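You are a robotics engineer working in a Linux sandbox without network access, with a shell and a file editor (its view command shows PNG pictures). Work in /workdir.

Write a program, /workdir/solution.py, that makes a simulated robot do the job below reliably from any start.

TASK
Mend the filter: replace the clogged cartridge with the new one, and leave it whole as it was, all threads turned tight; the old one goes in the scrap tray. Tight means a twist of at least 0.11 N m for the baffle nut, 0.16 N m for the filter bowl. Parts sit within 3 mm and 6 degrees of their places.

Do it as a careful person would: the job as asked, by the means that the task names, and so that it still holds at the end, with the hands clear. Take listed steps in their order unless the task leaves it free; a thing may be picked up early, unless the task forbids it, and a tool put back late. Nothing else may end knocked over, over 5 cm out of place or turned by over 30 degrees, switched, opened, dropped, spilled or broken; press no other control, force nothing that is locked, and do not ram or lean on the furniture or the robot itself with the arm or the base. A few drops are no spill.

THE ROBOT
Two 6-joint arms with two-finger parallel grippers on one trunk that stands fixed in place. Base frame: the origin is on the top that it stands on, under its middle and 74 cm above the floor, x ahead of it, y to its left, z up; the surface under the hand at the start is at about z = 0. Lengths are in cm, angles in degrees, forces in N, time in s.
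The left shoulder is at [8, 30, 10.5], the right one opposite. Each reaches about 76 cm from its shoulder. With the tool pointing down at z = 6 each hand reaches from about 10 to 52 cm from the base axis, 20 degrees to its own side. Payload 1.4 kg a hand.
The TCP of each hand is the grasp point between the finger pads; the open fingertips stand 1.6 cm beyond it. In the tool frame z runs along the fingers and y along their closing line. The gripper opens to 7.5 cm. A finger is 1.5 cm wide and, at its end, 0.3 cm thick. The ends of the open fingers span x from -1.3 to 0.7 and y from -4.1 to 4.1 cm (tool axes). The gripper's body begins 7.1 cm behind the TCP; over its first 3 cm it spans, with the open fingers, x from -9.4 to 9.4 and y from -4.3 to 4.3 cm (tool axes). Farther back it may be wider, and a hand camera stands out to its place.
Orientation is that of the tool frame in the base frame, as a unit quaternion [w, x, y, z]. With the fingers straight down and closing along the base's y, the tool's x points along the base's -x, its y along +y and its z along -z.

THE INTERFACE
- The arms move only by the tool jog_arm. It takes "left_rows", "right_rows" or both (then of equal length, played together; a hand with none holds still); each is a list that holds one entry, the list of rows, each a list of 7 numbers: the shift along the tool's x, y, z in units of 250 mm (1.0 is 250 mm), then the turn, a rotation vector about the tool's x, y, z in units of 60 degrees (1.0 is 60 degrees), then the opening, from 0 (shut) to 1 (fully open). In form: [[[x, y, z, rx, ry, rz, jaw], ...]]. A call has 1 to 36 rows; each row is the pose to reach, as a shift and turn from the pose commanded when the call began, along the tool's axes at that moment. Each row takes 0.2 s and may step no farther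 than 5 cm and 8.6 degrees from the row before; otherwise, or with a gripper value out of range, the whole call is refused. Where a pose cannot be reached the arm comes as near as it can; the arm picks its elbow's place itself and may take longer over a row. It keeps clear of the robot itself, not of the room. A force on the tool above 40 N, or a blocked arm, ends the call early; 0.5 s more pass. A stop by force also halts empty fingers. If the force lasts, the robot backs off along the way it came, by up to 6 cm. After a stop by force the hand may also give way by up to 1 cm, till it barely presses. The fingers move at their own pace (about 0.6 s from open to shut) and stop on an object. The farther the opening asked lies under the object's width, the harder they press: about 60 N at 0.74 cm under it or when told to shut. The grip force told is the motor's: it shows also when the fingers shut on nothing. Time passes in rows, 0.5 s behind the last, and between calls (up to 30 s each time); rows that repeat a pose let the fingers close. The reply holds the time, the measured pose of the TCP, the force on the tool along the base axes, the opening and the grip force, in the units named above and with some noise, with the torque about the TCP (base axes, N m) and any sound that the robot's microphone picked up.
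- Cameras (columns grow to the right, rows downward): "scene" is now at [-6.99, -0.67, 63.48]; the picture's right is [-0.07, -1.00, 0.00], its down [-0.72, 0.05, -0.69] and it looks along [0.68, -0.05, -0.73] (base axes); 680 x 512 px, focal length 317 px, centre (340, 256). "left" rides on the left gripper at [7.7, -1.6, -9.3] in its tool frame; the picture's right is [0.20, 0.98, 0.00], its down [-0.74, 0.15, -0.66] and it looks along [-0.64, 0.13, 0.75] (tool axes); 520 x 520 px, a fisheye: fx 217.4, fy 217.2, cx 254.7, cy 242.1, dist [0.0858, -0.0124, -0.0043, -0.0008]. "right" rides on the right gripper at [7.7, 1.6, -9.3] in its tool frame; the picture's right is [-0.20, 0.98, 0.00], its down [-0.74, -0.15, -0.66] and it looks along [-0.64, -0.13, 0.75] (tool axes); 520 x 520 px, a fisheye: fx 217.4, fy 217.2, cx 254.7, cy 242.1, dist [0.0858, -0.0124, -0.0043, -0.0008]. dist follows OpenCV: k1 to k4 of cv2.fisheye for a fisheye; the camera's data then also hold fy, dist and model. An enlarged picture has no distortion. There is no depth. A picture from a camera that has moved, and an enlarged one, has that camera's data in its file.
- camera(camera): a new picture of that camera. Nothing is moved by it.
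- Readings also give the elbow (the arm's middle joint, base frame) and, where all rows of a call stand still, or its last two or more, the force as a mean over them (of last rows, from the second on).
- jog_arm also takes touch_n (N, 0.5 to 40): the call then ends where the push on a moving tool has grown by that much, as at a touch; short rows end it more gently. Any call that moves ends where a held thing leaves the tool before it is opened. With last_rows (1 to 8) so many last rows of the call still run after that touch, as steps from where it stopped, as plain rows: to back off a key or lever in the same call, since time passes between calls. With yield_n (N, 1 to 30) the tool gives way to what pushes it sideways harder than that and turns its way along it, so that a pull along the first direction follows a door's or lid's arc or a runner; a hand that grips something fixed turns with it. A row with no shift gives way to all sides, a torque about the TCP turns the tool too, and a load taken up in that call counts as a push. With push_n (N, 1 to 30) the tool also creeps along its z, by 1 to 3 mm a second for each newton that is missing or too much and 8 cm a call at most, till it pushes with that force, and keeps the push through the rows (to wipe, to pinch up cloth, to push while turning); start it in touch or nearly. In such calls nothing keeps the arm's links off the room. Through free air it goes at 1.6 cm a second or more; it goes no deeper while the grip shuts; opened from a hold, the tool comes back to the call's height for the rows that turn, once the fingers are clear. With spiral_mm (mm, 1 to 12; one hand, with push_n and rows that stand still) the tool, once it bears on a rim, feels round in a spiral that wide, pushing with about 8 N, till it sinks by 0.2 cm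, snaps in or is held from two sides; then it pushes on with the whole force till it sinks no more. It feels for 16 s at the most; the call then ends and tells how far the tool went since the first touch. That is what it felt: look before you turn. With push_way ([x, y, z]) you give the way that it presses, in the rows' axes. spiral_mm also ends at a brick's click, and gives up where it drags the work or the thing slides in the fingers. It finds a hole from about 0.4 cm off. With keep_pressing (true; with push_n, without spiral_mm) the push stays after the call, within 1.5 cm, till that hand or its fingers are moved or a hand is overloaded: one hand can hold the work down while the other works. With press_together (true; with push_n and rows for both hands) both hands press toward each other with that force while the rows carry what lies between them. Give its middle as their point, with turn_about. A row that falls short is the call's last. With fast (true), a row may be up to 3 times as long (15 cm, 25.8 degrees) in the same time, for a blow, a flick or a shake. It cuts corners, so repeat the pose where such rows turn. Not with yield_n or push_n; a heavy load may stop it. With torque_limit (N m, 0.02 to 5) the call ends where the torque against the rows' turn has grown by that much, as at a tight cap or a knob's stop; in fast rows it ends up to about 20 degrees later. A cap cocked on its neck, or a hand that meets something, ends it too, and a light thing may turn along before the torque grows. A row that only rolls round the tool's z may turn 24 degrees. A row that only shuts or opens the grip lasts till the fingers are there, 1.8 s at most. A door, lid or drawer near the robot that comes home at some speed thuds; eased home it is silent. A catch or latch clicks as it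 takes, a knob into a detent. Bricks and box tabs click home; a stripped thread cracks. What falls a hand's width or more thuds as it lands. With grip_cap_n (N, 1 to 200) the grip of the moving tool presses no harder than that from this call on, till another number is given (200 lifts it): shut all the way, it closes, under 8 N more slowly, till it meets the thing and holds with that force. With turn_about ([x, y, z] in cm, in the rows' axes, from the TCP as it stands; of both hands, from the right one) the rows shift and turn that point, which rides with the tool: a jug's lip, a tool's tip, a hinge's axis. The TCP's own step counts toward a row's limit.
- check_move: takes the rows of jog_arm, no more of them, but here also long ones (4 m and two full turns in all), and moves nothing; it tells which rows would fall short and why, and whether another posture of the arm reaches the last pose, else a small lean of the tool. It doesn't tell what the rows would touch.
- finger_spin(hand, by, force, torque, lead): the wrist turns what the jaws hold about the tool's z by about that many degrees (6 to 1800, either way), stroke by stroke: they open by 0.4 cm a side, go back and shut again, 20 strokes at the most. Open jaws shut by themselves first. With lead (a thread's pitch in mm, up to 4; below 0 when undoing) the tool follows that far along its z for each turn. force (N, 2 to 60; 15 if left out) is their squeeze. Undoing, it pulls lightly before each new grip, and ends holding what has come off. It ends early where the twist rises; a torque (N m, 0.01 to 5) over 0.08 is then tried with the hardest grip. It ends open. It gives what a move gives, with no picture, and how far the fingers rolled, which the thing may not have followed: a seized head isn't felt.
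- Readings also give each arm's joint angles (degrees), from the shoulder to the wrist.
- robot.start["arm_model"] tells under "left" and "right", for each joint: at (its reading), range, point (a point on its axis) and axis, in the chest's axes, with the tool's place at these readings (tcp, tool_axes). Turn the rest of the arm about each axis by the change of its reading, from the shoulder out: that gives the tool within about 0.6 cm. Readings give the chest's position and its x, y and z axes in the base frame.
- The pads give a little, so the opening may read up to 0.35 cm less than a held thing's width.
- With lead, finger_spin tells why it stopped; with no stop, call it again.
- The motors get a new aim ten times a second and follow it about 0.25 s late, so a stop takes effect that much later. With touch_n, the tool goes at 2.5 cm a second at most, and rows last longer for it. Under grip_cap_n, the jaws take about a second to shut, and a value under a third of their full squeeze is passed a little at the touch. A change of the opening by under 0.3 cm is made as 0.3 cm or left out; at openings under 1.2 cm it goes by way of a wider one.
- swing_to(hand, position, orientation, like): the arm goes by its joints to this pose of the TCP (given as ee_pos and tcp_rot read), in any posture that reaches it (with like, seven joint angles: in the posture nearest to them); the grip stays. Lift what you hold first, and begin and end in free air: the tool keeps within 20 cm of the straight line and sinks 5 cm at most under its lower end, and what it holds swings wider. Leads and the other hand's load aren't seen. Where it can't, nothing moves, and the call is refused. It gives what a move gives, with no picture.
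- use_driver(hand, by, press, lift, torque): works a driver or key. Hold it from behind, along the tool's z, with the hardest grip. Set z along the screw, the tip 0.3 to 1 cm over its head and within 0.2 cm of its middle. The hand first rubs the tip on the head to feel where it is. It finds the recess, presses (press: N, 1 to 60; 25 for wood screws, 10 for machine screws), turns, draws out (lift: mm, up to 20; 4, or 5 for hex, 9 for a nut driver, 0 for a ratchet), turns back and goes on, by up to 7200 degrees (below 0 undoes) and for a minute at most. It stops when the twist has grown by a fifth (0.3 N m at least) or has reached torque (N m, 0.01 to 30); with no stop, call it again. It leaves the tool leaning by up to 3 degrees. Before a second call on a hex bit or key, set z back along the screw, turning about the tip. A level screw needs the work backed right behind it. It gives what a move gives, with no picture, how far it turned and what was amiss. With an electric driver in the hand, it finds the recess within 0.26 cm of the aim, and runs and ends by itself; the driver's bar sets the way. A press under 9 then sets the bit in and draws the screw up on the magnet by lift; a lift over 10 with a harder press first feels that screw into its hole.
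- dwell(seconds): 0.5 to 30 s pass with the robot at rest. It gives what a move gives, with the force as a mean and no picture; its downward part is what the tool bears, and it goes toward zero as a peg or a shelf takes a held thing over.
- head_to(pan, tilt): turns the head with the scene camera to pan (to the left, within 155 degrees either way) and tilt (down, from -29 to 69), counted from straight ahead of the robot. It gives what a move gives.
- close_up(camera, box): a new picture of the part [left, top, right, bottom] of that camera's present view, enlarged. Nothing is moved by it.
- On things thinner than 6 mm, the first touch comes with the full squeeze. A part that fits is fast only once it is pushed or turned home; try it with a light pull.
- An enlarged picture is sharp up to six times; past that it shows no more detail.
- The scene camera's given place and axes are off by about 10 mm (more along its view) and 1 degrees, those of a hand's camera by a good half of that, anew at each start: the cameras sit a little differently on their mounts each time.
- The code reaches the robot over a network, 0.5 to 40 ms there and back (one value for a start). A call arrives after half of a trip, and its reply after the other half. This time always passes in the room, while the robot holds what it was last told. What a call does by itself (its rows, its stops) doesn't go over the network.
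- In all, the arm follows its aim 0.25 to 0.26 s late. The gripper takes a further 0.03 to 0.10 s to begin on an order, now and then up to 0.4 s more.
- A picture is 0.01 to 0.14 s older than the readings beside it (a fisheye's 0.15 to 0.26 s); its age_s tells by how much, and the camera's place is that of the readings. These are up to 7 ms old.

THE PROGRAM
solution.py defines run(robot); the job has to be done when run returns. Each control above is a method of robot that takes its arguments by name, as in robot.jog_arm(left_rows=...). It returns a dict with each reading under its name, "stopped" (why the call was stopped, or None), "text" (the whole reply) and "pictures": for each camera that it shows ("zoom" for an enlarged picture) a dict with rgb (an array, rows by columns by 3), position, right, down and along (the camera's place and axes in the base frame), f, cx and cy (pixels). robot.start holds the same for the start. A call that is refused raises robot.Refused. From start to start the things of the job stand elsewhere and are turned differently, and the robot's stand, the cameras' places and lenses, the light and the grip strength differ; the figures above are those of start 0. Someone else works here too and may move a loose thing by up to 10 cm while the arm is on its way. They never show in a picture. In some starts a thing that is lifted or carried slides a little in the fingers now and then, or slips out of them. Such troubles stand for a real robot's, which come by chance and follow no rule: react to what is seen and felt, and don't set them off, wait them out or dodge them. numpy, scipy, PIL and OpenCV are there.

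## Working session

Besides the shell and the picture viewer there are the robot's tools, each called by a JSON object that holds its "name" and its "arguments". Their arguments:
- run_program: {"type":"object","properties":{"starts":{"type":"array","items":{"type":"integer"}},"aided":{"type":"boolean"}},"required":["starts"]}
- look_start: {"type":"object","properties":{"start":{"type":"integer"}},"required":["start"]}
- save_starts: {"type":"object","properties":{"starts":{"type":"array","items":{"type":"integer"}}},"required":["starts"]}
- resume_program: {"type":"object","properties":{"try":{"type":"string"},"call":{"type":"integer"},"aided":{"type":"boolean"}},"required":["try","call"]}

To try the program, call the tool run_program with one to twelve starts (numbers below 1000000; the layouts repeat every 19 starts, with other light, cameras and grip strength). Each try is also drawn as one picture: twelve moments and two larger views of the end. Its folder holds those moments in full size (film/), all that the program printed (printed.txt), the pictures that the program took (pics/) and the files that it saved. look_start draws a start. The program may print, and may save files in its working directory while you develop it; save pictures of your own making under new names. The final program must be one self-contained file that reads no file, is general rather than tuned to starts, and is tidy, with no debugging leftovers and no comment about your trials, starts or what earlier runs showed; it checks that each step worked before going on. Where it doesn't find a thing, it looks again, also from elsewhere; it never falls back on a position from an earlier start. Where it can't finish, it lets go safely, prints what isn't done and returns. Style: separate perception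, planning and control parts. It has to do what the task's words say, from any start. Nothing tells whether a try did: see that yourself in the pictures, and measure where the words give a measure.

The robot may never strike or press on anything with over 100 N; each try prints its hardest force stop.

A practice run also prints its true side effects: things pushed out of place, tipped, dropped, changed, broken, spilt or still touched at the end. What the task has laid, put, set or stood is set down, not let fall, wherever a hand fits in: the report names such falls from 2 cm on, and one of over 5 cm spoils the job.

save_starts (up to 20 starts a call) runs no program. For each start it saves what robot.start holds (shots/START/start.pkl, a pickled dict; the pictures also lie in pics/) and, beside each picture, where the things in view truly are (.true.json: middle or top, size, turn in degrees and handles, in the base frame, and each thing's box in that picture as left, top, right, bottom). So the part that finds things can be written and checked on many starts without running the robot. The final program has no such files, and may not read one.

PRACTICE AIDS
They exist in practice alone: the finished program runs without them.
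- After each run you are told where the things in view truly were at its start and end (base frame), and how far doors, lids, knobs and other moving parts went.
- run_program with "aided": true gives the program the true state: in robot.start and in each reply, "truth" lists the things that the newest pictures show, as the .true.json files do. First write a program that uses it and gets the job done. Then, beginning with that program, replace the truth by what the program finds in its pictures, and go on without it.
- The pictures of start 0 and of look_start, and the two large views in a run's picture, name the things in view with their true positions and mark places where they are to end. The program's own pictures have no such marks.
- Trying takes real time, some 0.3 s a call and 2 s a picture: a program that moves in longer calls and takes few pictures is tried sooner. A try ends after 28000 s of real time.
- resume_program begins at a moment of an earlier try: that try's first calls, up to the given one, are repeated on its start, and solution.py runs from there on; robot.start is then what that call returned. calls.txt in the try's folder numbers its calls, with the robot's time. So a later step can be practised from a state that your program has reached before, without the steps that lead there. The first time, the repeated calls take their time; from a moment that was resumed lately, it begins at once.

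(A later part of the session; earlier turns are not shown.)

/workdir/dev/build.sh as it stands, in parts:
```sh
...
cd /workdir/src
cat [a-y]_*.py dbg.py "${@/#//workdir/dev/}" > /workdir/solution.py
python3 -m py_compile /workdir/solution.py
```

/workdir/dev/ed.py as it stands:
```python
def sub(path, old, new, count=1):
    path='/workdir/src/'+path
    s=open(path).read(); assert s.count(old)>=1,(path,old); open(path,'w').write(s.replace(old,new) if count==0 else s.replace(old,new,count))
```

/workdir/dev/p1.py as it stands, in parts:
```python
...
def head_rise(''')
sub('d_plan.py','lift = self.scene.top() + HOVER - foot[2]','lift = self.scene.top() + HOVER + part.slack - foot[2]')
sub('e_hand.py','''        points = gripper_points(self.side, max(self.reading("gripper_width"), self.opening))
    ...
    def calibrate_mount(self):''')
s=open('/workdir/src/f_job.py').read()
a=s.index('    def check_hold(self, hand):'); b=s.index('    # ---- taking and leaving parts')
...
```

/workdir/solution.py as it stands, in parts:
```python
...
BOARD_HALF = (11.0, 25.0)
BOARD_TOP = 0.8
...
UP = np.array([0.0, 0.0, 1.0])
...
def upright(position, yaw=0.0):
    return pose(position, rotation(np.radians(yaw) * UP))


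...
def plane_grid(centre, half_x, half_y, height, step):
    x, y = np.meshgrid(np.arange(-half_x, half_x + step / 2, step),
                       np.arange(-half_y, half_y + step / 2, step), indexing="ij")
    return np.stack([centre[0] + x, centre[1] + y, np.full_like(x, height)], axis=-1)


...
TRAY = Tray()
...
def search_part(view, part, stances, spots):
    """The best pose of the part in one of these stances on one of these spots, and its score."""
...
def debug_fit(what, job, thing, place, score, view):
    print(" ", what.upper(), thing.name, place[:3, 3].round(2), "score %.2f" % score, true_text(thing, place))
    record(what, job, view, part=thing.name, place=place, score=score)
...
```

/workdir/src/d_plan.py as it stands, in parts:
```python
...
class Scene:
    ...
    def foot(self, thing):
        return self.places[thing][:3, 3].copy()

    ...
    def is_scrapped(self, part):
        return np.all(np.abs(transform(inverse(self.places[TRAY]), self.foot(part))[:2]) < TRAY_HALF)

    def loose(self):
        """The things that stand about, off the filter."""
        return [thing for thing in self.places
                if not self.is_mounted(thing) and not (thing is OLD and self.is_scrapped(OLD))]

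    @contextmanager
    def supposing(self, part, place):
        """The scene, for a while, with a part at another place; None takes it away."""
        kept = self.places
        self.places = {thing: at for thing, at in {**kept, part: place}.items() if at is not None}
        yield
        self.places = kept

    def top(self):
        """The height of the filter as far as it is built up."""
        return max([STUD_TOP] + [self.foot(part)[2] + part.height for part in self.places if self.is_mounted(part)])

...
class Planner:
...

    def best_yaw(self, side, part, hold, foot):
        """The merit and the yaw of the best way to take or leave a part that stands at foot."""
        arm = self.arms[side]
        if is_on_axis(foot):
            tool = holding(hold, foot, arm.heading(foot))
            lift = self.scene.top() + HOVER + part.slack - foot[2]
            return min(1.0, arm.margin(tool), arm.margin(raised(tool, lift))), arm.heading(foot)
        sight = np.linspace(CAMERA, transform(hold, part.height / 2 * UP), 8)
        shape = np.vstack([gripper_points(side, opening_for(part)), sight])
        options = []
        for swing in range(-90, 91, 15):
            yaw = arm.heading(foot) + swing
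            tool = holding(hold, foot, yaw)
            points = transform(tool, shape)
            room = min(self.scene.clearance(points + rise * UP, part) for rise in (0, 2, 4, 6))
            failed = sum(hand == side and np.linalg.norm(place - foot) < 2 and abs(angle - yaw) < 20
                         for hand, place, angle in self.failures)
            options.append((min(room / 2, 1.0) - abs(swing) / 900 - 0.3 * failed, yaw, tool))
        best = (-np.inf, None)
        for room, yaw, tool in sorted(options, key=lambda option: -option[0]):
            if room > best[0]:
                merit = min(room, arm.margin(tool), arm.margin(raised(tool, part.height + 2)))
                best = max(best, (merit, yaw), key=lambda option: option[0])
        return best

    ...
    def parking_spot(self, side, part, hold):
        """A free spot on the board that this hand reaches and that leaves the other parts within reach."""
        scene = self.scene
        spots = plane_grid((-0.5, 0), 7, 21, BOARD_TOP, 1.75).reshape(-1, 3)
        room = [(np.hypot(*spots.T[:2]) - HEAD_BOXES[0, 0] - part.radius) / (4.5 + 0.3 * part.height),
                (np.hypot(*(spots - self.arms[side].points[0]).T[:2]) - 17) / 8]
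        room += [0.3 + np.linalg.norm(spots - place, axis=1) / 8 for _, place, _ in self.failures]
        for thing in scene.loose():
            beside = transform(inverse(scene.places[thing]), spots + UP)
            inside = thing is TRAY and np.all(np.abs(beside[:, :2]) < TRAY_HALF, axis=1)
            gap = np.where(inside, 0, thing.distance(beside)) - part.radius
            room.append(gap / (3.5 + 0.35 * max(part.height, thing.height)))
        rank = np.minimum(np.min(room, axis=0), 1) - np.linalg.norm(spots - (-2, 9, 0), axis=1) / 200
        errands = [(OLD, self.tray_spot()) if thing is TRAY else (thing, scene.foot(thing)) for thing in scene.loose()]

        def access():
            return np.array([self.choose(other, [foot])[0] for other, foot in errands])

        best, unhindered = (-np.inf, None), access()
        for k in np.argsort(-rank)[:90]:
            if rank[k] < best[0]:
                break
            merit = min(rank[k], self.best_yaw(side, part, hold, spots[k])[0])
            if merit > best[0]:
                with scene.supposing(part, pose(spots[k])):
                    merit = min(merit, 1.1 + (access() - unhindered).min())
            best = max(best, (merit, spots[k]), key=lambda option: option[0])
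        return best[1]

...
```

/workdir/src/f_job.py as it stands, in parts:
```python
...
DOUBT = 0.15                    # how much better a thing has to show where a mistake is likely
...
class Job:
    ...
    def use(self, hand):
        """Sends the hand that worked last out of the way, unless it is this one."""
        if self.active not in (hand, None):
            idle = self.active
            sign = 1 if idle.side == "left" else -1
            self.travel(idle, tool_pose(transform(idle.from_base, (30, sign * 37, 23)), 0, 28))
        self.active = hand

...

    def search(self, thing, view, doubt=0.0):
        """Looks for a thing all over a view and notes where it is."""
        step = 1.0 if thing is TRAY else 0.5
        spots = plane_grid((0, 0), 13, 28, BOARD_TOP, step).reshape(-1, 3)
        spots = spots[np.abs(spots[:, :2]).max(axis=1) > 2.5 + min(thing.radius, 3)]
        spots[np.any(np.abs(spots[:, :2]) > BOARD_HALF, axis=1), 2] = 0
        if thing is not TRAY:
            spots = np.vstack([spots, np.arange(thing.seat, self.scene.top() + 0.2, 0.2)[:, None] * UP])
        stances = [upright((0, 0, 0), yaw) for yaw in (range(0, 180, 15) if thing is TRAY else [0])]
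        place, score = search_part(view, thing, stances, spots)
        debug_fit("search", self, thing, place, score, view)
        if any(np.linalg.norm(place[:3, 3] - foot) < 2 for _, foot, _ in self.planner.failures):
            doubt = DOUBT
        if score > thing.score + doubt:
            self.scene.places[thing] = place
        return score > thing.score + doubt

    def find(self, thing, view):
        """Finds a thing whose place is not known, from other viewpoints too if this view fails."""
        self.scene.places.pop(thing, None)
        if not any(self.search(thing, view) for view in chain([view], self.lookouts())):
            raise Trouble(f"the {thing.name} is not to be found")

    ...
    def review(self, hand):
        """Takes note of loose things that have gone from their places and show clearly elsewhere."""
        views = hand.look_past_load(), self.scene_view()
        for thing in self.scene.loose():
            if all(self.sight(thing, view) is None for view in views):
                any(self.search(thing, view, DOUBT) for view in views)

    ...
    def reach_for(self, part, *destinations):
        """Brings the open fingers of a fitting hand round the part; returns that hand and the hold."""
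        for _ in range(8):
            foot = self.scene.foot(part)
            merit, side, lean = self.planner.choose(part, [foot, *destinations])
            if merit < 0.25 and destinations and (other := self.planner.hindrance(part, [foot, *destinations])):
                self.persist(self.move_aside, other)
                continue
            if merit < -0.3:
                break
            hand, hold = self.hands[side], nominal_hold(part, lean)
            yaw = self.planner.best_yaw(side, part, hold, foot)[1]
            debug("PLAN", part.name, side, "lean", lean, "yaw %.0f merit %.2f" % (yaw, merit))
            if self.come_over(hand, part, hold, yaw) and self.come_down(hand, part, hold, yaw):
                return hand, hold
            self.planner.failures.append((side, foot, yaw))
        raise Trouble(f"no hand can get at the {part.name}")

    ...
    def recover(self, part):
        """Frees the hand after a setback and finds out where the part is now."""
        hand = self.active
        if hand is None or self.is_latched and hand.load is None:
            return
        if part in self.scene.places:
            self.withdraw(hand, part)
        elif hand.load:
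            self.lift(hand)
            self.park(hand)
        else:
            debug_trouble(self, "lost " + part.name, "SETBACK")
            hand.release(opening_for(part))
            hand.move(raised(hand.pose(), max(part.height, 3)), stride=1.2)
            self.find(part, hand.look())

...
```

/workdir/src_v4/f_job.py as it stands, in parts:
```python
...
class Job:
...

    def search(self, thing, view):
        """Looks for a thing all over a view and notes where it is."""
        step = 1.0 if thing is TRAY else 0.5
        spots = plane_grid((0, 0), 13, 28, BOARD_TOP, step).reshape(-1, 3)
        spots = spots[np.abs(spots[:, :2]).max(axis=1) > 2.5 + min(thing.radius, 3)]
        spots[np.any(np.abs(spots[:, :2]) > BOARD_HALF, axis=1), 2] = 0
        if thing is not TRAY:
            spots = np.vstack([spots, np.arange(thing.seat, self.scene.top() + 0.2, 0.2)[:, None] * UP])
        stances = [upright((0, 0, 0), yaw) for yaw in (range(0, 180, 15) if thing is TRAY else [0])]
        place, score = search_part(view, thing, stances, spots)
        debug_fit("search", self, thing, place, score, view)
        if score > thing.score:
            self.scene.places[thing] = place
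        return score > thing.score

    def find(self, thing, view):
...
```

```bash
cd /workdir/dev; python3 - <<'E'
from ed import sub
s=open('/workdir/src/f_job.py').read()
a=s.index('    def search(self, thing, view'); b=s.index('    def find(self, thing, view)')
s=s[:a]+'''    def search(self, thing, view):
        """Looks for a thing in a view and notes where it is.

        It has to show clearly to overrule a noted place, or where a hand has gone for it in vain.
        """
        stances = [upright((0, 0, 0), yaw) for yaw in (range(0, 180, 15) if thing is TRAY else [0])]
        place, score = search_part(view, thing, stances, self.scene.possible_spots(thing))
        debug_fit("search", self, thing, place, score, view)
        if thing in self.scene.places or self.planner.has_failed_at(place[:3, 3]):
            score -= DOUBT
        if score > thing.score:
            self.scene.places[thing] = place
        return score > thing.score

'''+s[b:]
open('/workdir/src/f_job.py','w').write(s)
sub('f_job.py',', view, DOUBT)',', view)',0)
sub('f_job.py','''        hand = self.active
        with suppress(Trouble):
            if hand and hand.load:
                self.recover(hand.load)
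''','''        for hand in self.hands.values():
            if hand.load:
                with suppress(Trouble):
                    self.use(hand)
                    self.recover(hand.load)
''')
sub('f_job.py','''        """Brings the open fingers of a fitting hand round the part; returns that hand and the hold."""
''','''        """Brings the open fingers of a fitting hand round the part; returns that hand and the hold.

        The hand is to reach any destination too, and for a part that has one, others are moved aside.
        """
''')
sub('d_plan.py','''    @contextmanager
''','''    def possible_spots(self, thing):
        """Where a thing may stand: near its noted place, or else anywhere about the board or on the filter."""
        spots = plane_grid((0, 0), 13, 28, BOARD_TOP, 1.0 if thing is TRAY else 0.5).reshape(-1, 3)
        spots = spots[np.abs(spots[:, :2]).max(axis=1) > 2.5 + min(thing.radius, 3)]
        spots[np.any(np.abs(spots[:, :2]) > BOARD_HALF, axis=1), 2] = 0
        for other in self.places.keys() - {thing, TRAY}:
            spots = spots[np.linalg.norm(spots - self.foot(other), axis=1) > other.radius]
        if thing in self.places:
            return spots[np.linalg.norm(spots - self.foot(thing), axis=1) < 11]
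        if thing is TRAY:
            return spots
        return np.vstack([spots, np.arange(thing.seat, self.top() + 0.2, 0.2)[:, None] * UP])

    @contextmanager
''')
sub('d_plan.py','''    def best_yaw(self''','''    def has_failed_at(self, foot):
        return any(np.linalg.norm(place - foot) < 2 for _, place, _ in self.failures)

    def best_yaw(self''')
sub('d_plan.py','(access() - unhindered).min())','(access() - unhindered).min(initial=0))')
E
./build.sh; cat > final.sh <<'E'
#!/bin/bash
cd /workdir/src
python3 - <<'P'
import glob,re
parts=[re.sub(r'(?m)^\s*debug\w*\(.*\n','',open(f).read().replace('\n\n    debug','\n\n@@    debug')).strip('\n') for f in sorted(glob.glob('[a-y]_*.py'))]
open('/workdir/solution.py','w').write('\n\n\n'.join(parts)+'\n')
P
python3 -m py_compile /workdir/solution.py; grep -n "debug\|@@" /workdir/solution.py
E
chmod +x final.sh; python3 -m pyflakes ../solution.py 2>&1 | head
```

```text
python3.13: No module named pyflakes
```

{"name": "run_program", "arguments": {"starts": [23,54,59,39,60,61,62,63,64,65,66,67], "aided": true}}

```text
start 23: the program ran to its end; ended at 1238 s after 619 calls; force stops 0; side effects: none; picture: runs/035_start23/film.png
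truly, at the start (base frame, cm): cartridge middle [29.8, 14.2, 2.5], turned -107.0 degrees; baffle nut middle [34.0, -1.0, 9.0], turned -90.0 degrees; filter bowl middle [34.0, -1.0, 9.0], turned -90.0 degrees; bowl guard middle [34.0, -1.0, 7.9], turned -90.0 degrees; scrap tray top [38.5, -18.5, 1.2], turned -90.0 degrees; scrap tray middle [38.5, -18.5, 2.2], turned -90.0 degrees; grey t-shirt middle [30.7, 46.7, 4.4], its own corners (two of the hem, then the upper outer ends) [[31.6, 37.3, 0.4], [28.8, 47.7, 0.2], [43.6, 38.6, 1.2], [24.8, 39.8, 0.1]], the middle of its top edge [34.0, 57.7, 0.4], 12% lying open; yellow cloth middle [26.6, -48.0, 1.7], its own corners [[36.7, -45.4, 0.8], [34.6, -53.5, 0.1], [21.4, -51.5, 0.1], [21.7, -37.9, 0.1]], 29% lying open; filter leaflet middle [60.0, -6.9, 13.3], turned -86.0 degrees; filter head middle [34.0, -1.0, 5.2], turned -90.0 degrees; filter service board middle [34.0, -1.0, 1.0], turned -90.0 degrees
truly, at the end (base frame, cm): cartridge middle [34.0, -1.1, 6.6], turned -123.0 degrees; baffle nut middle [34.0, -1.0, 9.0], turned 12.0 degrees; filter bowl middle [34.0, -1.0, 9.0], turned 87.0 degrees; bowl guard middle [34.0, -1.0, 7.9], turned -88.0 degrees; clogged cartridge middle [38.3, -18.6, 2.9], turned -120.0 degrees; scrap tray top [38.5, -18.5, 1.2], turned -90.0 degrees; grey t-shirt middle [30.7, 46.7, 4.4], its own corners (two of the hem, then the upper outer ends) [[31.6, 37.3, 0.4], [28.8, 47.7, 0.2], [43.6, 38.6, 1.2], [24.8, 39.8, 0.1]], the middle of its top edge [34.0, 57.7, 0.4], 12% lying open; yellow cloth middle [26.6, -48.0, 1.7], its own corners [[36.7, -45.4, 0.8], [34.6, -53.5, 0.1], [21.4, -51.5, 0.1], [21.7, -37.9, 0.1]], 29% lying open; scrap tray middle [38.5, -18.5, 2.2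], turned -90.0 degrees; filter head middle [34.0, -1.0, 5.2], turned -91.0 degrees; filter service board middle [34.0, -1.0, 1.0], turned -90.0 degrees; folded grey t-shirt middle [15.4, 73.1, 2.9], turned -89.0 degrees; folded grey t-shirt middle [15.9, 73.7, 1.0], turned -91.0 degrees
Done: the filter is mended.

start 54: the program ran to its end; ended at 1228 s after 610 calls; force stops 0; side effects: none; picture: runs/035_start54/film.png
truly, at the start (base frame, cm): cartridge middle [26.8, 18.2, 2.5], turned -9.0 degrees; baffle nut middle [29.0, 4.0, 9.0], turned -90.0 degrees; filter bowl middle [29.0, 4.0, 9.0], turned -90.0 degrees; bowl guard middle [29.0, 4.0, 7.9], turned -90.0 degrees; scrap tray top [33.5, -13.5, 1.2], turned -90.0 degrees; scrap tray middle [33.5, -13.5, 2.2], turned -90.0 degrees; yellow cloth middle [21.6, -43.0, 1.7], its own corners [[31.7, -40.4, 0.8], [29.6, -48.5, 0.1], [16.4, -46.5, 0.1], [16.7, -32.9, 0.1]], 29% lying open; filter leaflet middle [55.2, 7.5, 13.3], turned -86.0 degrees; grey t-shirt middle [25.7, 51.7, 4.4], its own corners (two of the hem, then the upper outer ends) [[26.6, 42.3, 0.4], [23.8, 52.7, 0.2], [38.6, 43.6, 1.2], [19.8, 44.8, 0.1]], the middle of its top edge [29.0, 62.7, 0.4], 12% lying open; filter head middle [29.0, 4.0, 5.2], turned -90.0 degrees; filter service board middle [29.0, 4.0, 1.0], turned -90.0 degrees
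truly, at the end (base frame, cm): cartridge middle [29.1, 3.9, 6.6], turned 47.0 degrees; baffle nut middle [29.0, 3.9, 9.0], turned 90.0 degrees; filter bowl middle [29.0, 3.9, 9.0], turned 84.0 degrees; bowl guard middle [29.0, 3.9, 7.9], turned -90.0 degrees; clogged cartridge middle [33.5, -13.6, 2.9], turned -144.0 degrees; scrap tray top [33.5, -13.5, 1.2], turned -90.0 degrees; yellow cloth middle [21.6, -43.0, 1.7], its own corners [[31.7, -40.4, 0.8], [29.6, -48.5, 0.1], [16.4, -46.5, 0.1], [16.7, -32.9, 0.1]], 29% lying open; grey t-shirt middle [25.7, 51.7, 4.4], its own corners (two of the hem, then the upper outer ends) [[26.6, 42.3, 0.4], [23.8, 52.7, 0.2], [38.6, 43.6, 1.2], [19.8, 44.8, 0.1]], the middle of its top edge [29.0, 62.7, 0.4], 12% lying open; scrap tray middle [33.5, -13.5, 2.2], turned -90.0 degrees; filter head middle [29.0, 3.9, 5.2], turned -90.0 degrees; filter service board middle [29.0, 4.0, 1.0], turned -90.0 degrees; filter leaflet middle [55.2, 7.5, 13.3], turned -86.0 degrees
Done: the filter is mended.

start 59: the program ran to its end; ended at 1187 s after 601 calls; force stops 0; side effects: none; picture: runs/035_start59/film.png
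truly, at the start (base frame, cm): cartridge middle [40.6, 22.6, 2.5], turned -75.0 degrees; baffle nut middle [34.0, 14.0, 9.0], turned -90.0 degrees; filter bowl middle [34.0, 14.0, 9.0], turned -90.0 degrees; bowl guard middle [34.0, 14.0, 7.9], turned -90.0 degrees; clogged cartridge middle [34.0, 14.0, 6.6], turned -90.0 degrees; scrap tray top [38.5, -3.5, 1.2], turned -90.0 degrees; yellow cloth middle [26.6, -33.0, 1.7], its own corners [[36.7, -30.4, 0.8], [34.6, -38.5, 0.1], [21.4, -36.5, 0.1], [21.7, -22.9, 0.1]], 29% lying open; filter head middle [34.0, 14.0, 5.2], turned -90.0 degrees; filter service board middle [34.0, 14.0, 1.0], turned -90.0 degrees; scrap tray middle [38.5, -3.5, 2.2], turned -90.0 degrees; filter leaflet middle [60.6, 9.4, 13.3], turned -91.0 degrees; grey t-shirt middle [30.7, 61.7, 4.4], its own corners (two of the hem, then the upper outer ends) [[31.6, 52.3, 0.4], [28.8, 62.7, 0.2], [43.6, 53.6, 1.2], [24.8, 54.8, 0.1]], the middle of its top edge [34.0, 72.7, 0.4], 12% lying open
truly, at the end (base frame, cm): cartridge middle [34.1, 14.0, 6.6], turned -125.0 degrees; baffle nut middle [34.0, 14.0, 9.0], turned 63.0 degrees; filter bowl middle [34.0, 14.0, 9.0], turned 69.0 degrees; bowl guard middle [34.0, 14.0, 7.9], turned -75.0 degrees; clogged cartridge middle [38.3, -3.5, 2.9], turned -61.0 degrees; scrap tray top [38.5, -3.5, 1.2], turned -90.0 degrees; yellow cloth middle [26.6, -33.0, 1.7], its own corners [[36.7, -30.4, 0.8], [34.6, -38.5, 0.1], [21.4, -36.5, 0.1], [21.7, -22.9, 0.1]], 29% lying open; grey t-shirt middle [30.7, 61.7, 4.4], its own corners (two of the hem, then the upper outer ends) [[31.6, 52.3, 0.4], [28.8, 62.7, 0.2], [43.6, 53.6, 1.2], [24.8, 54.8, 0.1]], the middle of its top edge [34.0, 72.7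, 0.4], 12% lying open; filter head middle [34.0, 14.0, 5.2], turned -91.0 degrees; filter service board middle [34.0, 14.0, 1.0], turned -90.0 degrees; scrap tray middle [38.5, -3.5, 2.2], turned -90.0 degrees; filter leaflet middle [60.6, 9.4, 13.3], turned -91.0 degrees
SETBACK the bowl guard slipped out of the fingers t1126
SETBACK lost bowl guard t1126
Done: the filter is mended.

start 39: the program ran to its end; ended at 1292 s after 672 calls; force stops 0; side effects: none; picture: runs/035_start39/film.png
truly, at the start (base frame, cm): cartridge middle [29.5, 12.0, 2.5], turned -21.0 degrees; baffle nut middle [29.0, 4.0, 9.0], turned -90.0 degrees; filter bowl middle [29.0, 4.0, 9.0], turned -90.0 degrees; bowl guard middle [29.0, 4.0, 7.9], turned -90.0 degrees; scrap tray top [33.5, -13.5, 1.2], turned -90.0 degrees; scrap tray middle [33.5, -13.5, 2.2], turned -90.0 degrees; yellow cloth middle [21.6, -43.0, 1.7], its own corners [[31.7, -40.4, 0.8], [29.6, -48.5, 0.1], [16.4, -46.5, 0.1], [16.7, -32.9, 0.1]], 29% lying open; filter leaflet middle [53.1, 6.9, 13.3], turned -87.0 degrees; grey t-shirt middle [25.7, 51.7, 4.4], its own corners (two of the hem, then the upper outer ends) [[26.6, 42.3, 0.4], [23.8, 52.7, 0.2], [38.6, 43.6, 1.2], [19.8, 44.8, 0.1]], the middle of its top edge [29.0, 62.7, 0.4], 12% lying open; filter head middle [29.0, 4.0, 5.2], turned -90.0 degrees; filter service board middle [29.0, 4.0, 1.0], turned -90.0 degrees
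truly, at the end (base frame, cm): cartridge middle [29.0, 4.0, 6.6], turned 20.0 degrees; baffle nut middle [29.0, 3.9, 9.0], turned 82.0 degrees; filter bowl middle [29.0, 3.9, 9.0], turned 92.0 degrees; bowl guard middle [29.0, 3.9, 7.9], turned -89.0 degrees; clogged cartridge middle [33.3, -13.6, 2.9], turned -144.0 degrees; scrap tray top [33.5, -13.5, 1.2], turned -90.0 degrees; yellow cloth middle [21.6, -43.0, 1.7], its own corners [[31.7, -40.4, 0.8], [29.6, -48.5, 0.1], [16.4, -46.5, 0.1], [16.7, -32.9, 0.1]], 29% lying open; grey t-shirt middle [25.7, 51.7, 4.4], its own corners (two of the hem, then the upper outer ends) [[26.6, 42.3, 0.4], [23.8, 52.7, 0.2], [38.6, 43.6, 1.2], [19.8, 44.8, 0.1]], the middle of its top edge [29.0, 62.7, 0.4], 12% lying open; scrap tray middle [33.5, -13.5, 2.2], turned -90.0 degrees; filter head middle [29.0, 3.9, 5.2], turned -91.0 degrees; filter service board middle [29.0, 4.0, 1.0], turned -90.0 degrees; filter leaflet middle [53.1, 6.9, 13.3], turned -87.0 degrees
SETBACK the baffle nut has slid to the fingertips t697
Done: the filter is mended.

start 60: the program ran to its end; ended at 1261 s after 628 calls; force stops 0; side effects: none; picture: runs/035_start60/film.png
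truly, at the start (base frame, cm): cartridge middle [36.1, 12.8, 2.5], turned -68.0 degrees; baffle nut middle [34.0, 4.0, 9.0], turned -90.0 degrees; filter bowl middle [34.0, 4.0, 9.0], turned -90.0 degrees; bowl guard middle [34.0, 4.0, 7.9], turned -90.0 degrees; scrap tray top [38.5, -13.5, 1.2], turned -90.0 degrees; scrap tray middle [38.5, -13.5, 2.2], turned -90.0 degrees; yellow cloth middle [26.6, -43.0, 1.7], its own corners [[36.7, -40.4, 0.8], [34.6, -48.5, 0.1], [21.4, -46.5, 0.1], [21.7, -32.9, 0.1]], 29% lying open; grey t-shirt middle [30.7, 51.7, 4.4], its own corners (two of the hem, then the upper outer ends) [[31.6, 42.3, 0.4], [28.8, 52.7, 0.2], [43.6, 43.6, 1.2], [24.8, 44.8, 0.1]], the middle of its top edge [34.0, 62.7, 0.4], 12% lying open; filter head middle [34.0, 4.0, 5.2], turned -90.0 degrees; filter service board middle [34.0, 4.0, 1.0], turned -90.0 degrees; filter leaflet middle [60.2, -1.9, 13.3], turned -95.0 degrees
truly, at the end (base frame, cm): cartridge middle [34.0, 3.9, 6.6], turned -142.0 degrees; baffle nut middle [34.0, 3.9, 9.0], turned 79.0 degrees; filter bowl middle [34.0, 3.9, 9.0], turned 96.0 degrees; bowl guard middle [34.0, 3.9, 7.9], turned -87.0 degrees; clogged cartridge middle [38.4, -13.6, 2.9], turned -142.0 degrees; scrap tray top [38.5, -13.5, 1.2], turned -90.0 degrees; yellow cloth middle [26.6, -43.0, 1.7], its own corners [[36.7, -40.4, 0.8], [34.6, -48.5, 0.1], [21.4, -46.5, 0.1], [21.7, -32.9, 0.1]], 29% lying open; grey t-shirt middle [30.7, 51.7, 4.4], its own corners (two of the hem, then the upper outer ends) [[31.6, 42.3, 0.4], [28.8, 52.7, 0.2], [43.6, 43.6, 1.2], [24.8, 44.8, 0.1]], the middle of its top edge [34.0, 62.7, 0.4], 12% lying open; scrap tray middle [38.5, -13.5, 2.2], turned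 -90.0 degrees; filter head middle [34.0, 3.9, 5.2], turned -90.0 degrees; filter service board middle [34.0, 4.0, 1.0], turned -90.0 degrees
Done: the filter is mended.

start 61: the program ran to its end; ended at 1295 s after 654 calls; force stops 0; side effects: none; picture: runs/035_start61/film.png
truly, at the start (base frame, cm): cartridge middle [29.8, 14.2, 2.5], turned -107.0 degrees; baffle nut middle [34.0, -1.0, 9.0], turned -90.0 degrees; filter bowl middle [34.0, -1.0, 9.0], turned -90.0 degrees; bowl guard middle [34.0, -1.0, 7.9], turned -90.0 degrees; scrap tray top [38.5, -18.5, 1.2], turned -90.0 degrees; scrap tray middle [38.5, -18.5, 2.2], turned -90.0 degrees; grey t-shirt middle [30.7, 46.7, 4.4], its own corners (two of the hem, then the upper outer ends) [[31.6, 37.3, 0.4], [28.8, 47.7, 0.2], [43.6, 38.6, 1.2], [24.8, 39.8, 0.1]], the middle of its top edge [34.0, 57.7, 0.4], 12% lying open; yellow cloth middle [26.6, -48.0, 1.7], its own corners [[36.7, -45.4, 0.8], [34.6, -53.5, 0.1], [21.4, -51.5, 0.1], [21.7, -37.9, 0.1]], 29% lying open; filter leaflet middle [60.0, -6.9, 13.3], turned -86.0 degrees; filter head middle [34.0, -1.0, 5.2], turned -90.0 degrees; filter service board middle [34.0, -1.0, 1.0], turned -90.0 degrees
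truly, at the end (base frame, cm): cartridge middle [34.0, -1.0, 6.6], turned -123.0 degrees; baffle nut middle [34.0, -1.0, 9.0], turned 86.0 degrees; filter bowl middle [34.0, -1.0, 9.0], turned 88.0 degrees; bowl guard middle [34.0, -1.0, 7.9], turned -89.0 degrees; clogged cartridge middle [38.4, -18.5, 2.9], turned -131.0 degrees; scrap tray top [38.5, -18.5, 1.2], turned -90.0 degrees; grey t-shirt middle [30.7, 46.7, 4.4], its own corners (two of the hem, then the upper outer ends) [[31.6, 37.3, 0.4], [28.8, 47.7, 0.2], [43.6, 38.6, 1.2], [24.8, 39.8, 0.1]], the middle of its top edge [34.0, 57.7, 0.4], 12% lying open; yellow cloth middle [26.6, -48.0, 1.7], its own corners [[36.7, -45.4, 0.8], [34.6, -53.5, 0.1], [21.4, -51.5, 0.1], [21.7, -37.9, 0.1]], 29% lying open; scrap tray middle [38.5, -18.5, 2.2], turned -90.0 degrees; filter head middle [34.0, -1.0, 5.2], turned -90.0 degrees; filter service board middle [34.0, -1.0, 1.0], turned -90.0 degrees
Done: the filter is mended.

start 62: the program ran to its end; ended at 1196 s after 603 calls; force stops 0; side effects: none; picture: runs/035_start62/film.png
truly, at the start (base frame, cm): cartridge middle [30.3, 26.2, 2.5], turned 45.0 degrees; baffle nut middle [34.0, 14.0, 9.0], turned -90.0 degrees; filter bowl middle [34.0, 14.0, 9.0], turned -90.0 degrees; bowl guard middle [34.0, 14.0, 7.9], turned -90.0 degrees; clogged cartridge middle [34.0, 14.0, 6.6], turned -90.0 degrees; scrap tray top [38.5, -3.5, 1.2], turned -90.0 degrees; yellow cloth middle [26.6, -33.0, 1.7], its own corners [[36.7, -30.4, 0.8], [34.6, -38.5, 0.1], [21.4, -36.5, 0.1], [21.7, -22.9, 0.1]], 29% lying open; filter head middle [34.0, 14.0, 5.2], turned -90.0 degrees; filter service board middle [34.0, 14.0, 1.0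], turned -90.0 degrees; filter leaflet middle [58.2, 7.7, 13.3], turned -93.0 degrees; scrap tray middle [38.5, -3.5, 2.2], turned -90.0 degrees; grey t-shirt middle [30.7, 61.7, 4.4], its own corners (two of the hem, then the upper outer ends) [[31.6, 52.3, 0.4], [28.8, 62.7, 0.2], [43.6, 53.6, 1.2], [24.8, 54.8, 0.1]], the middle of its top edge [34.0, 72.7, 0.4], 12% lying open
truly, at the end (base frame, cm): cartridge middle [34.0, 13.9, 6.6], turned 36.0 degrees; baffle nut middle [34.0, 14.0, 9.0], turned 73.0 degrees; filter bowl middle [34.0, 14.0, 9.0], turned 89.0 degrees; bowl guard middle [34.0, 14.0, 7.9], turned -93.0 degrees; clogged cartridge middle [38.2, -3.6, 2.9], turned -69.0 degrees; scrap tray top [38.5, -3.5, 1.2], turned -90.0 degrees; yellow cloth middle [26.6, -33.0, 1.7], its own corners [[36.7, -30.4, 0.8], [34.6, -38.5, 0.1], [21.4, -36.5, 0.1], [21.7, -22.9, 0.1]], 29% lying open; filter head middle [34.0, 14.0, 5.2], turned -91.0 degrees; grey t-shirt middle [30.7, 61.7, 4.4], its own corners (two of the hem, then the upper outer ends) [[31.6, 52.3, 0.4], [28.8, 62.7, 0.2], [43.6, 53.6, 1.2], [24.8, 54.8, 0.1]], the middle of its top edge [34.0, 72.7, 0.4], 12% lying open; filter service board middle [34.0, 14.0, 1.0], turned -90.0 degrees; scrap tray middle [38.5, -3.5, 2.2], turned -90.0 degrees; filter leaflet middle [58.2, 7.7, 13.3], turned -93.0 degrees
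SETBACK the filter bowl slipped out of the fingers t954
SETBACK lost filter bowl t954
Done: the filter is mended.

start 63: the program ran to its end; ended at 89 s after 69 calls; force stops 0; side effects: none; picture: runs/035_start63/film.png
truly, at the start (base frame, cm): cartridge middle [36.8, 20.2, 2.5], turned -144.0 degrees; baffle nut middle [34.0, 4.0, 9.0], turned -90.0 degrees; filter bowl middle [34.0, 4.0, 9.0], turned -90.0 degrees; bowl guard middle [34.0, 4.0, 7.9], turned -90.0 degrees; scrap tray top [38.5, -13.5, 1.2], turned -90.0 degrees; scrap tray middle [38.5, -13.5, 2.2], turned -90.0 degrees; yellow cloth middle [26.6, -43.0, 1.7], its own corners [[36.7, -40.4, 0.8], [34.6, -48.5, 0.1], [21.4, -46.5, 0.1], [21.7, -32.9, 0.1]], 29% lying open; grey t-shirt middle [30.7, 51.7, 4.4], its own corners (two of the hem, then the upper outer ends) [[31.6, 42.3, 0.4], [28.8, 52.7, 0.2], [43.6, 43.6, 1.2], [24.8, 44.8, 0.1]], the middle of its top edge [34.0, 62.7, 0.4], 12% lying open; filter head middle [34.0, 4.0, 5.2], turned -90.0 degrees; filter service board middle [34.0, 4.0, 1.0], turned -90.0 degrees; filter leaflet middle [56.6, -0.9, 13.3], turned -89.0 degrees
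truly, at the end (base frame, cm): cartridge middle [36.8, 20.2, 2.5], turned -144.0 degrees; baffle nut middle [34.0, 4.0, 9.0], turned -90.0 degrees; filter bowl middle [34.0, 4.0, 9.0], turned -90.0 degrees; bowl guard middle [34.0, 4.0, 7.9], turned -90.0 degrees; clogged cartridge middle [34.0, 4.0, 6.6], turned -90.0 degrees; scrap tray top [38.5, -13.5, 1.2], turned -90.0 degrees; grey t-shirt middle [30.7, 51.7, 4.4], its own corners (two of the hem, then the upper outer ends) [[31.6, 42.3, 0.4], [28.8, 52.7, 0.2], [43.6, 43.6, 1.2], [24.8, 44.8, 0.1]], the middle of its top edge [34.0, 62.7, 0.4], 12% lying open; yellow cloth middle [26.6, -43.0, 1.7], its own corners [[36.7, -40.4, 0.8], [34.6, -48.5, 0.1], [21.4, -46.5, 0.1], [21.7, -32.9, 0.1]], 29% lying open; scrap tray middle [38.5, -13.5, 2.2], turned -90.0 degrees; filter head middle [34.0, 4.0, 5.2], turned -90.0 degrees; filter service board middle [34.0, 4.0, 1.0], turned -90.0 degrees
SETBACK the bowl guard does not come out of its catch t42
SETBACK the bowl guard does not come out of its catch t56
SETBACK the bowl guard does not come out of its catch t70
SETBACK the bowl guard does not come out of its catch t83
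TROUBLE the bowl guard does not come out of its catch t83
Stopped because the bowl guard does not come out of its catch. Not done: take off the bowl guard, take off the

start 64: the program ran to its end; ended at 96 s after 71 calls; force stops 0; side effects: none; picture: runs/035_start64/film.png
truly, at the start (base frame, cm): cartridge middle [26.5, 16.0, 2.5], turned 137.0 degrees; baffle nut middle [29.0, 4.0, 9.0], turned -90.0 degrees; filter bowl middle [29.0, 4.0, 9.0], turned -90.0 degrees; bowl guard middle [29.0, 4.0, 7.9], turned -90.0 degrees; scrap tray top [33.5, -13.5, 1.2], turned -90.0 degrees; scrap tray middle [33.5, -13.5, 2.2], turned -90.0 degrees; yellow cloth middle [21.6, -43.0, 1.7], its own corners [[31.7, -40.4, 0.8], [29.6, -48.5, 0.1], [16.4, -46.5, 0.1], [16.7, -32.9, 0.1]], 29% lying open; filter leaflet middle [51.5, -4.9, 13.3], turned -90.0 degrees; grey t-shirt middle [25.7, 51.7, 4.4], its own corners (two of the hem, then the upper outer ends) [[26.6, 42.3, 0.4], [23.8, 52.7, 0.2], [38.6, 43.6, 1.2], [19.8, 44.8, 0.1]], the middle of its top edge [29.0, 62.7, 0.4], 12% lying open; filter head middle [29.0, 4.0, 5.2], turned -90.0 degrees; filter service board middle [29.0, 4.0, 1.0], turned -90.0 degrees
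truly, at the end (base frame, cm): cartridge middle [26.5, 16.0, 2.5], turned 137.0 degrees; baffle nut middle [29.0, 4.0, 9.0], turned -90.0 degrees; filter bowl middle [29.0, 4.0, 9.0], turned -90.0 degrees; bowl guard middle [29.0, 4.0, 7.9], turned -90.0 degrees; clogged cartridge middle [29.0, 4.0, 6.6], turned -90.0 degrees; scrap tray top [33.5, -13.5, 1.2], turned -90.0 degrees; grey t-shirt middle [25.7, 51.7, 4.4], its own corners (two of the hem, then the upper outer ends) [[26.6, 42.3, 0.4], [23.8, 52.7, 0.2], [38.6, 43.6, 1.2], [19.8, 44.8, 0.1]], the middle of its top edge [29.0, 62.7, 0.4], 12% lying open; yellow cloth middle [21.6, -43.0, 1.7], its own corners [[31.7, -40.4, 0.8], [29.6, -48.5, 0.1], [16.4, -46.5, 0.1], [16.7, -32.9, 0.1]], 29% lying open; scrap tray middle [33.5, -13.5, 2.2], turned -90.0 degrees; filter head middle [29.0, 4.0, 5.2], turned -90.0 degrees; filter service board middle [29.0, 4.0, 1.0], turned -90.0 degrees; filter leaflet middle [51.5, -4.9, 13.3], turned -90.0 degrees
SETBACK the bowl guard does not come out of its catch t46
SETBACK the bowl guard does not come out of its catch t60
SETBACK the bowl guard does not come out of its catch t75
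SETBACK the bowl guard does not come out of its catch t90
TROUBLE the bowl guard does not come out of its catch t90
Stopped because the bowl guard does not come out of its catch. Not done: take off the bowl guard, take off the

start 65: the program ran to its end; ended at 1193 s after 588 calls; force stops 0; side effects: none; picture: runs/035_start65/film.png
truly, at the start (base frame, cm): cartridge middle [33.9, 17.4, 2.5], turned -106.0 degrees; baffle nut middle [34.0, 4.0, 9.0], turned -90.0 degrees; filter bowl middle [34.0, 4.0, 9.0], turned -90.0 degrees; bowl guard middle [34.0, 4.0, 7.9], turned -90.0 degrees; clogged cartridge middle [34.0, 4.0, 6.6], turned -90.0 degrees; scrap tray top [38.5, -13.5, 1.2], turned -90.0 degrees; scrap tray middle [38.5, -13.5, 2.2], turned -90.0 degrees; yellow cloth middle [26.6, -43.0, 1.7], its own corners [[36.7, -40.4, 0.8], [34.6, -48.5, 0.1], [21.4, -46.5, 0.1], [21.7, -32.9, 0.1]], 29% lying open; grey t-shirt middle [30.7, 51.7, 4.4], its own corners (two of the hem, then the upper outer ends) [[31.6, 42.3, 0.4], [28.8, 52.7, 0.2], [43.6, 43.6, 1.2], [24.8, 44.8, 0.1]], the middle of its top edge [34.0, 62.7, 0.4], 12% lying open; filter head middle [34.0, 4.0, 5.2], turned -90.0 degrees; filter service board middle [34.0, 4.0, 1.0], turned -90.0 degrees; filter leaflet middle [60.5, 3.1, 13.3], turned -95.0 degrees
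truly, at the end (base frame, cm): cartridge middle [34.1, 4.0, 6.6], turned -97.0 degrees; baffle nut middle [34.0, 4.0, 9.0], turned 68.0 degrees; filter bowl middle [34.0, 4.0, 9.0], turned 97.0 degrees; bowl guard middle [34.0, 4.0, 7.9], turned -87.0 degrees; clogged cartridge middle [38.4, -13.7, 2.9], turned -144.0 degrees; scrap tray top [38.5, -13.5, 1.2], turned -90.0 degrees; yellow cloth middle [26.6, -43.0, 1.7], its own corners [[36.7, -40.4, 0.8], [34.6, -48.5, 0.1], [21.4, -46.5, 0.1], [21.7, -32.9, 0.1]], 29% lying open; grey t-shirt middle [30.7, 51.7, 4.4], its own corners (two of the hem, then the upper outer ends) [[31.6, 42.3, 0.4], [28.8, 52.7, 0.2], [43.6, 43.6, 1.2], [24.8, 44.8, 0.1]], the middle of its top edge [34.0, 62.7, 0.4], 12% lying open; scrap tray middle [38.5, -13.5, 2.2], turned -90.0 degrees; filter head middle [34.0, 4.0, 5.2], turned -91.0 degrees; filter service board middle [34.0, 4.0, 1.0], turned -90.0 degrees
Done: the filter is mended.

start 66: the program ran to its end; ended at 1194 s after 591 calls; force stops 0; side effects: none; picture: runs/035_start66/film.png
truly, at the start (base frame, cm): cartridge middle [35.8, -2.8, 2.5], turned -113.0 degrees; baffle nut middle [29.0, 4.0, 9.0], turned -90.0 degrees; filter bowl middle [29.0, 4.0, 9.0], turned -90.0 degrees; bowl guard middle [29.0, 4.0, 7.9], turned -90.0 degrees; scrap tray top [33.5, -13.5, 1.2], turned -90.0 degrees; scrap tray middle [33.5, -13.5, 2.2], turned -90.0 degrees; yellow cloth middle [21.6, -43.0, 1.7], its own corners [[31.7, -40.4, 0.8], [29.6, -48.5, 0.1], [16.4, -46.5, 0.1], [16.7, -32.9, 0.1]], 29% lying open; filter leaflet middle [52.2, -6.7, 13.3], turned -91.0 degrees; grey t-shirt middle [25.7, 51.7, 4.4], its own corners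 (two of the hem, then the upper outer ends) [[26.6, 42.3, 0.4], [23.8, 52.7, 0.2], [38.6, 43.6, 1.2], [19.8, 44.8, 0.1]], the middle of its top edge [29.0, 62.7, 0.4], 12% lying open; filter head middle [29.0, 4.0, 5.2], turned -90.0 degrees; filter service board middle [29.0, 4.0, 1.0], turned -90.0 degrees
truly, at the end (base frame, cm): cartridge middle [29.0, 4.0, 6.6], turned -76.0 degrees; baffle nut middle [29.0, 3.9, 9.0], turned 77.0 degrees; filter bowl middle [29.0, 3.9, 9.0], turned 84.0 degrees; bowl guard middle [29.0, 3.9, 7.9], turned -90.0 degrees; clogged cartridge middle [33.1, -13.6, 2.9], turned -149.0 degrees; scrap tray top [33.5, -13.5, 1.2], turned -90.0 degrees; grey t-shirt middle [25.7, 51.7, 4.4], its own corners (two of the hem, then the upper outer ends) [[26.6, 42.3, 0.4], [23.8, 52.7, 0.2], [38.6, 43.6, 1.2], [19.8, 44.8, 0.1]], the middle of its top edge [29.0, 62.7, 0.4], 12% lying open; yellow cloth middle [21.6, -43.0, 1.7], its own corners [[31.7, -40.4, 0.8], [29.6, -48.5, 0.1], [16.4, -46.5, 0.1], [16.7, -32.9, 0.1]], 29% lying open; scrap tray middle [33.5, -13.5, 2.2], turned -90.0 degrees; filter leaflet middle [52.2, -6.7, 13.3], turned -91.0 degrees; filter head middle [29.0, 3.9, 5.2], turned -91.0 degrees; filter service board middle [29.0, 4.0, 1.0], turned -90.0 degrees
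Done: the filter is mended.

start 67: the program ran to its end; ended at 1280 s after 652 calls; force stops 0; side effects: none; picture: runs/035_start67/film.png
truly, at the start (base frame, cm): cartridge middle [31.1, 16.1, 2.5], turned 132.0 degrees; baffle nut middle [34.0, -1.0, 9.0], turned -90.0 degrees; filter bowl middle [34.0, -1.0, 9.0], turned -90.0 degrees; bowl guard middle [34.0, -1.0, 7.9], turned -90.0 degrees; clogged cartridge middle [34.0, -1.0, 6.6], turned -90.0 degrees; scrap tray top [38.5, -18.5, 1.2], turned -90.0 degrees; scrap tray middle [38.5, -18.5, 2.2], turned -90.0 degrees; grey t-shirt middle [30.7, 46.7, 4.4], its own corners (two of the hem, then the upper outer ends) [[31.6, 37.3, 0.4], [28.8, 47.7, 0.2], [43.6, 38.6, 1.2], [24.8, 39.8, 0.1]], the middle of its top edge [34.0, 57.7, 0.4], 12% lying open; yellow cloth middle [26.6, -48.0, 1.7], its own corners [[36.7, -45.4, 0.8], [34.6, -53.5, 0.1], [21.4, -51.5, 0.1], [21.7, -37.9, 0.1]], 29% lying open; filter leaflet middle [57.0, 6.3, 13.3], turned -92.0 degrees; filter head middle [34.0, -1.0, 5.2], turned -90.0 degrees; filter service board middle [34.0, -1.0, 1.0], turned -90.0 degrees
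truly, at the end (base frame, cm): cartridge middle [34.0, -1.0, 6.6], turned 113.0 degrees; baffle nut middle [34.0, -1.0, 9.0], turned 64.0 degrees; filter bowl middle [34.0, -1.0, 9.0], turned 0.0 degrees; bowl guard middle [34.0, -1.0, 7.9], turned -92.0 degrees; clogged cartridge middle [38.3, -18.5, 2.9], turned -130.0 degrees; scrap tray top [38.5, -18.5, 1.2], turned -90.0 degrees; grey t-shirt middle [30.7, 46.7, 4.4], its own corners (two of the hem, then the upper outer ends) [[31.6, 37.3, 0.4], [28.8, 47.7, 0.2], [43.6, 38.6, 1.2], [24.8, 39.8, 0.1]], the middle of its top edge [34.0, 57.7, 0.4], 12% lying open; yellow cloth middle [26.6, -48.0, 1.7], its own corners [[36.7, -45.4, 0.8], [34.6, -53.5, 0.1], [21.4, -51.5, 0.1], [21.7, -37.9, 0.1]], 29% lying open; scrap tray middle [38.5, -18.5, 2.2], turned -90.0 degrees; filter leaflet middle [57.0, 6.3, 13.3], turned -92.0 degrees; filter head middle [34.0, -1.0, 5.2], turned -91.0 degrees; filter service board middle [34.0, -1.0, 1.0], turned -90.0 degrees; folded grey t-shirt middle [15.4, 73.1, 2.9], turned -89.0 degrees
SETBACK the filter bowl slipped out of the fingers t260
Done: the filter is mended.
```

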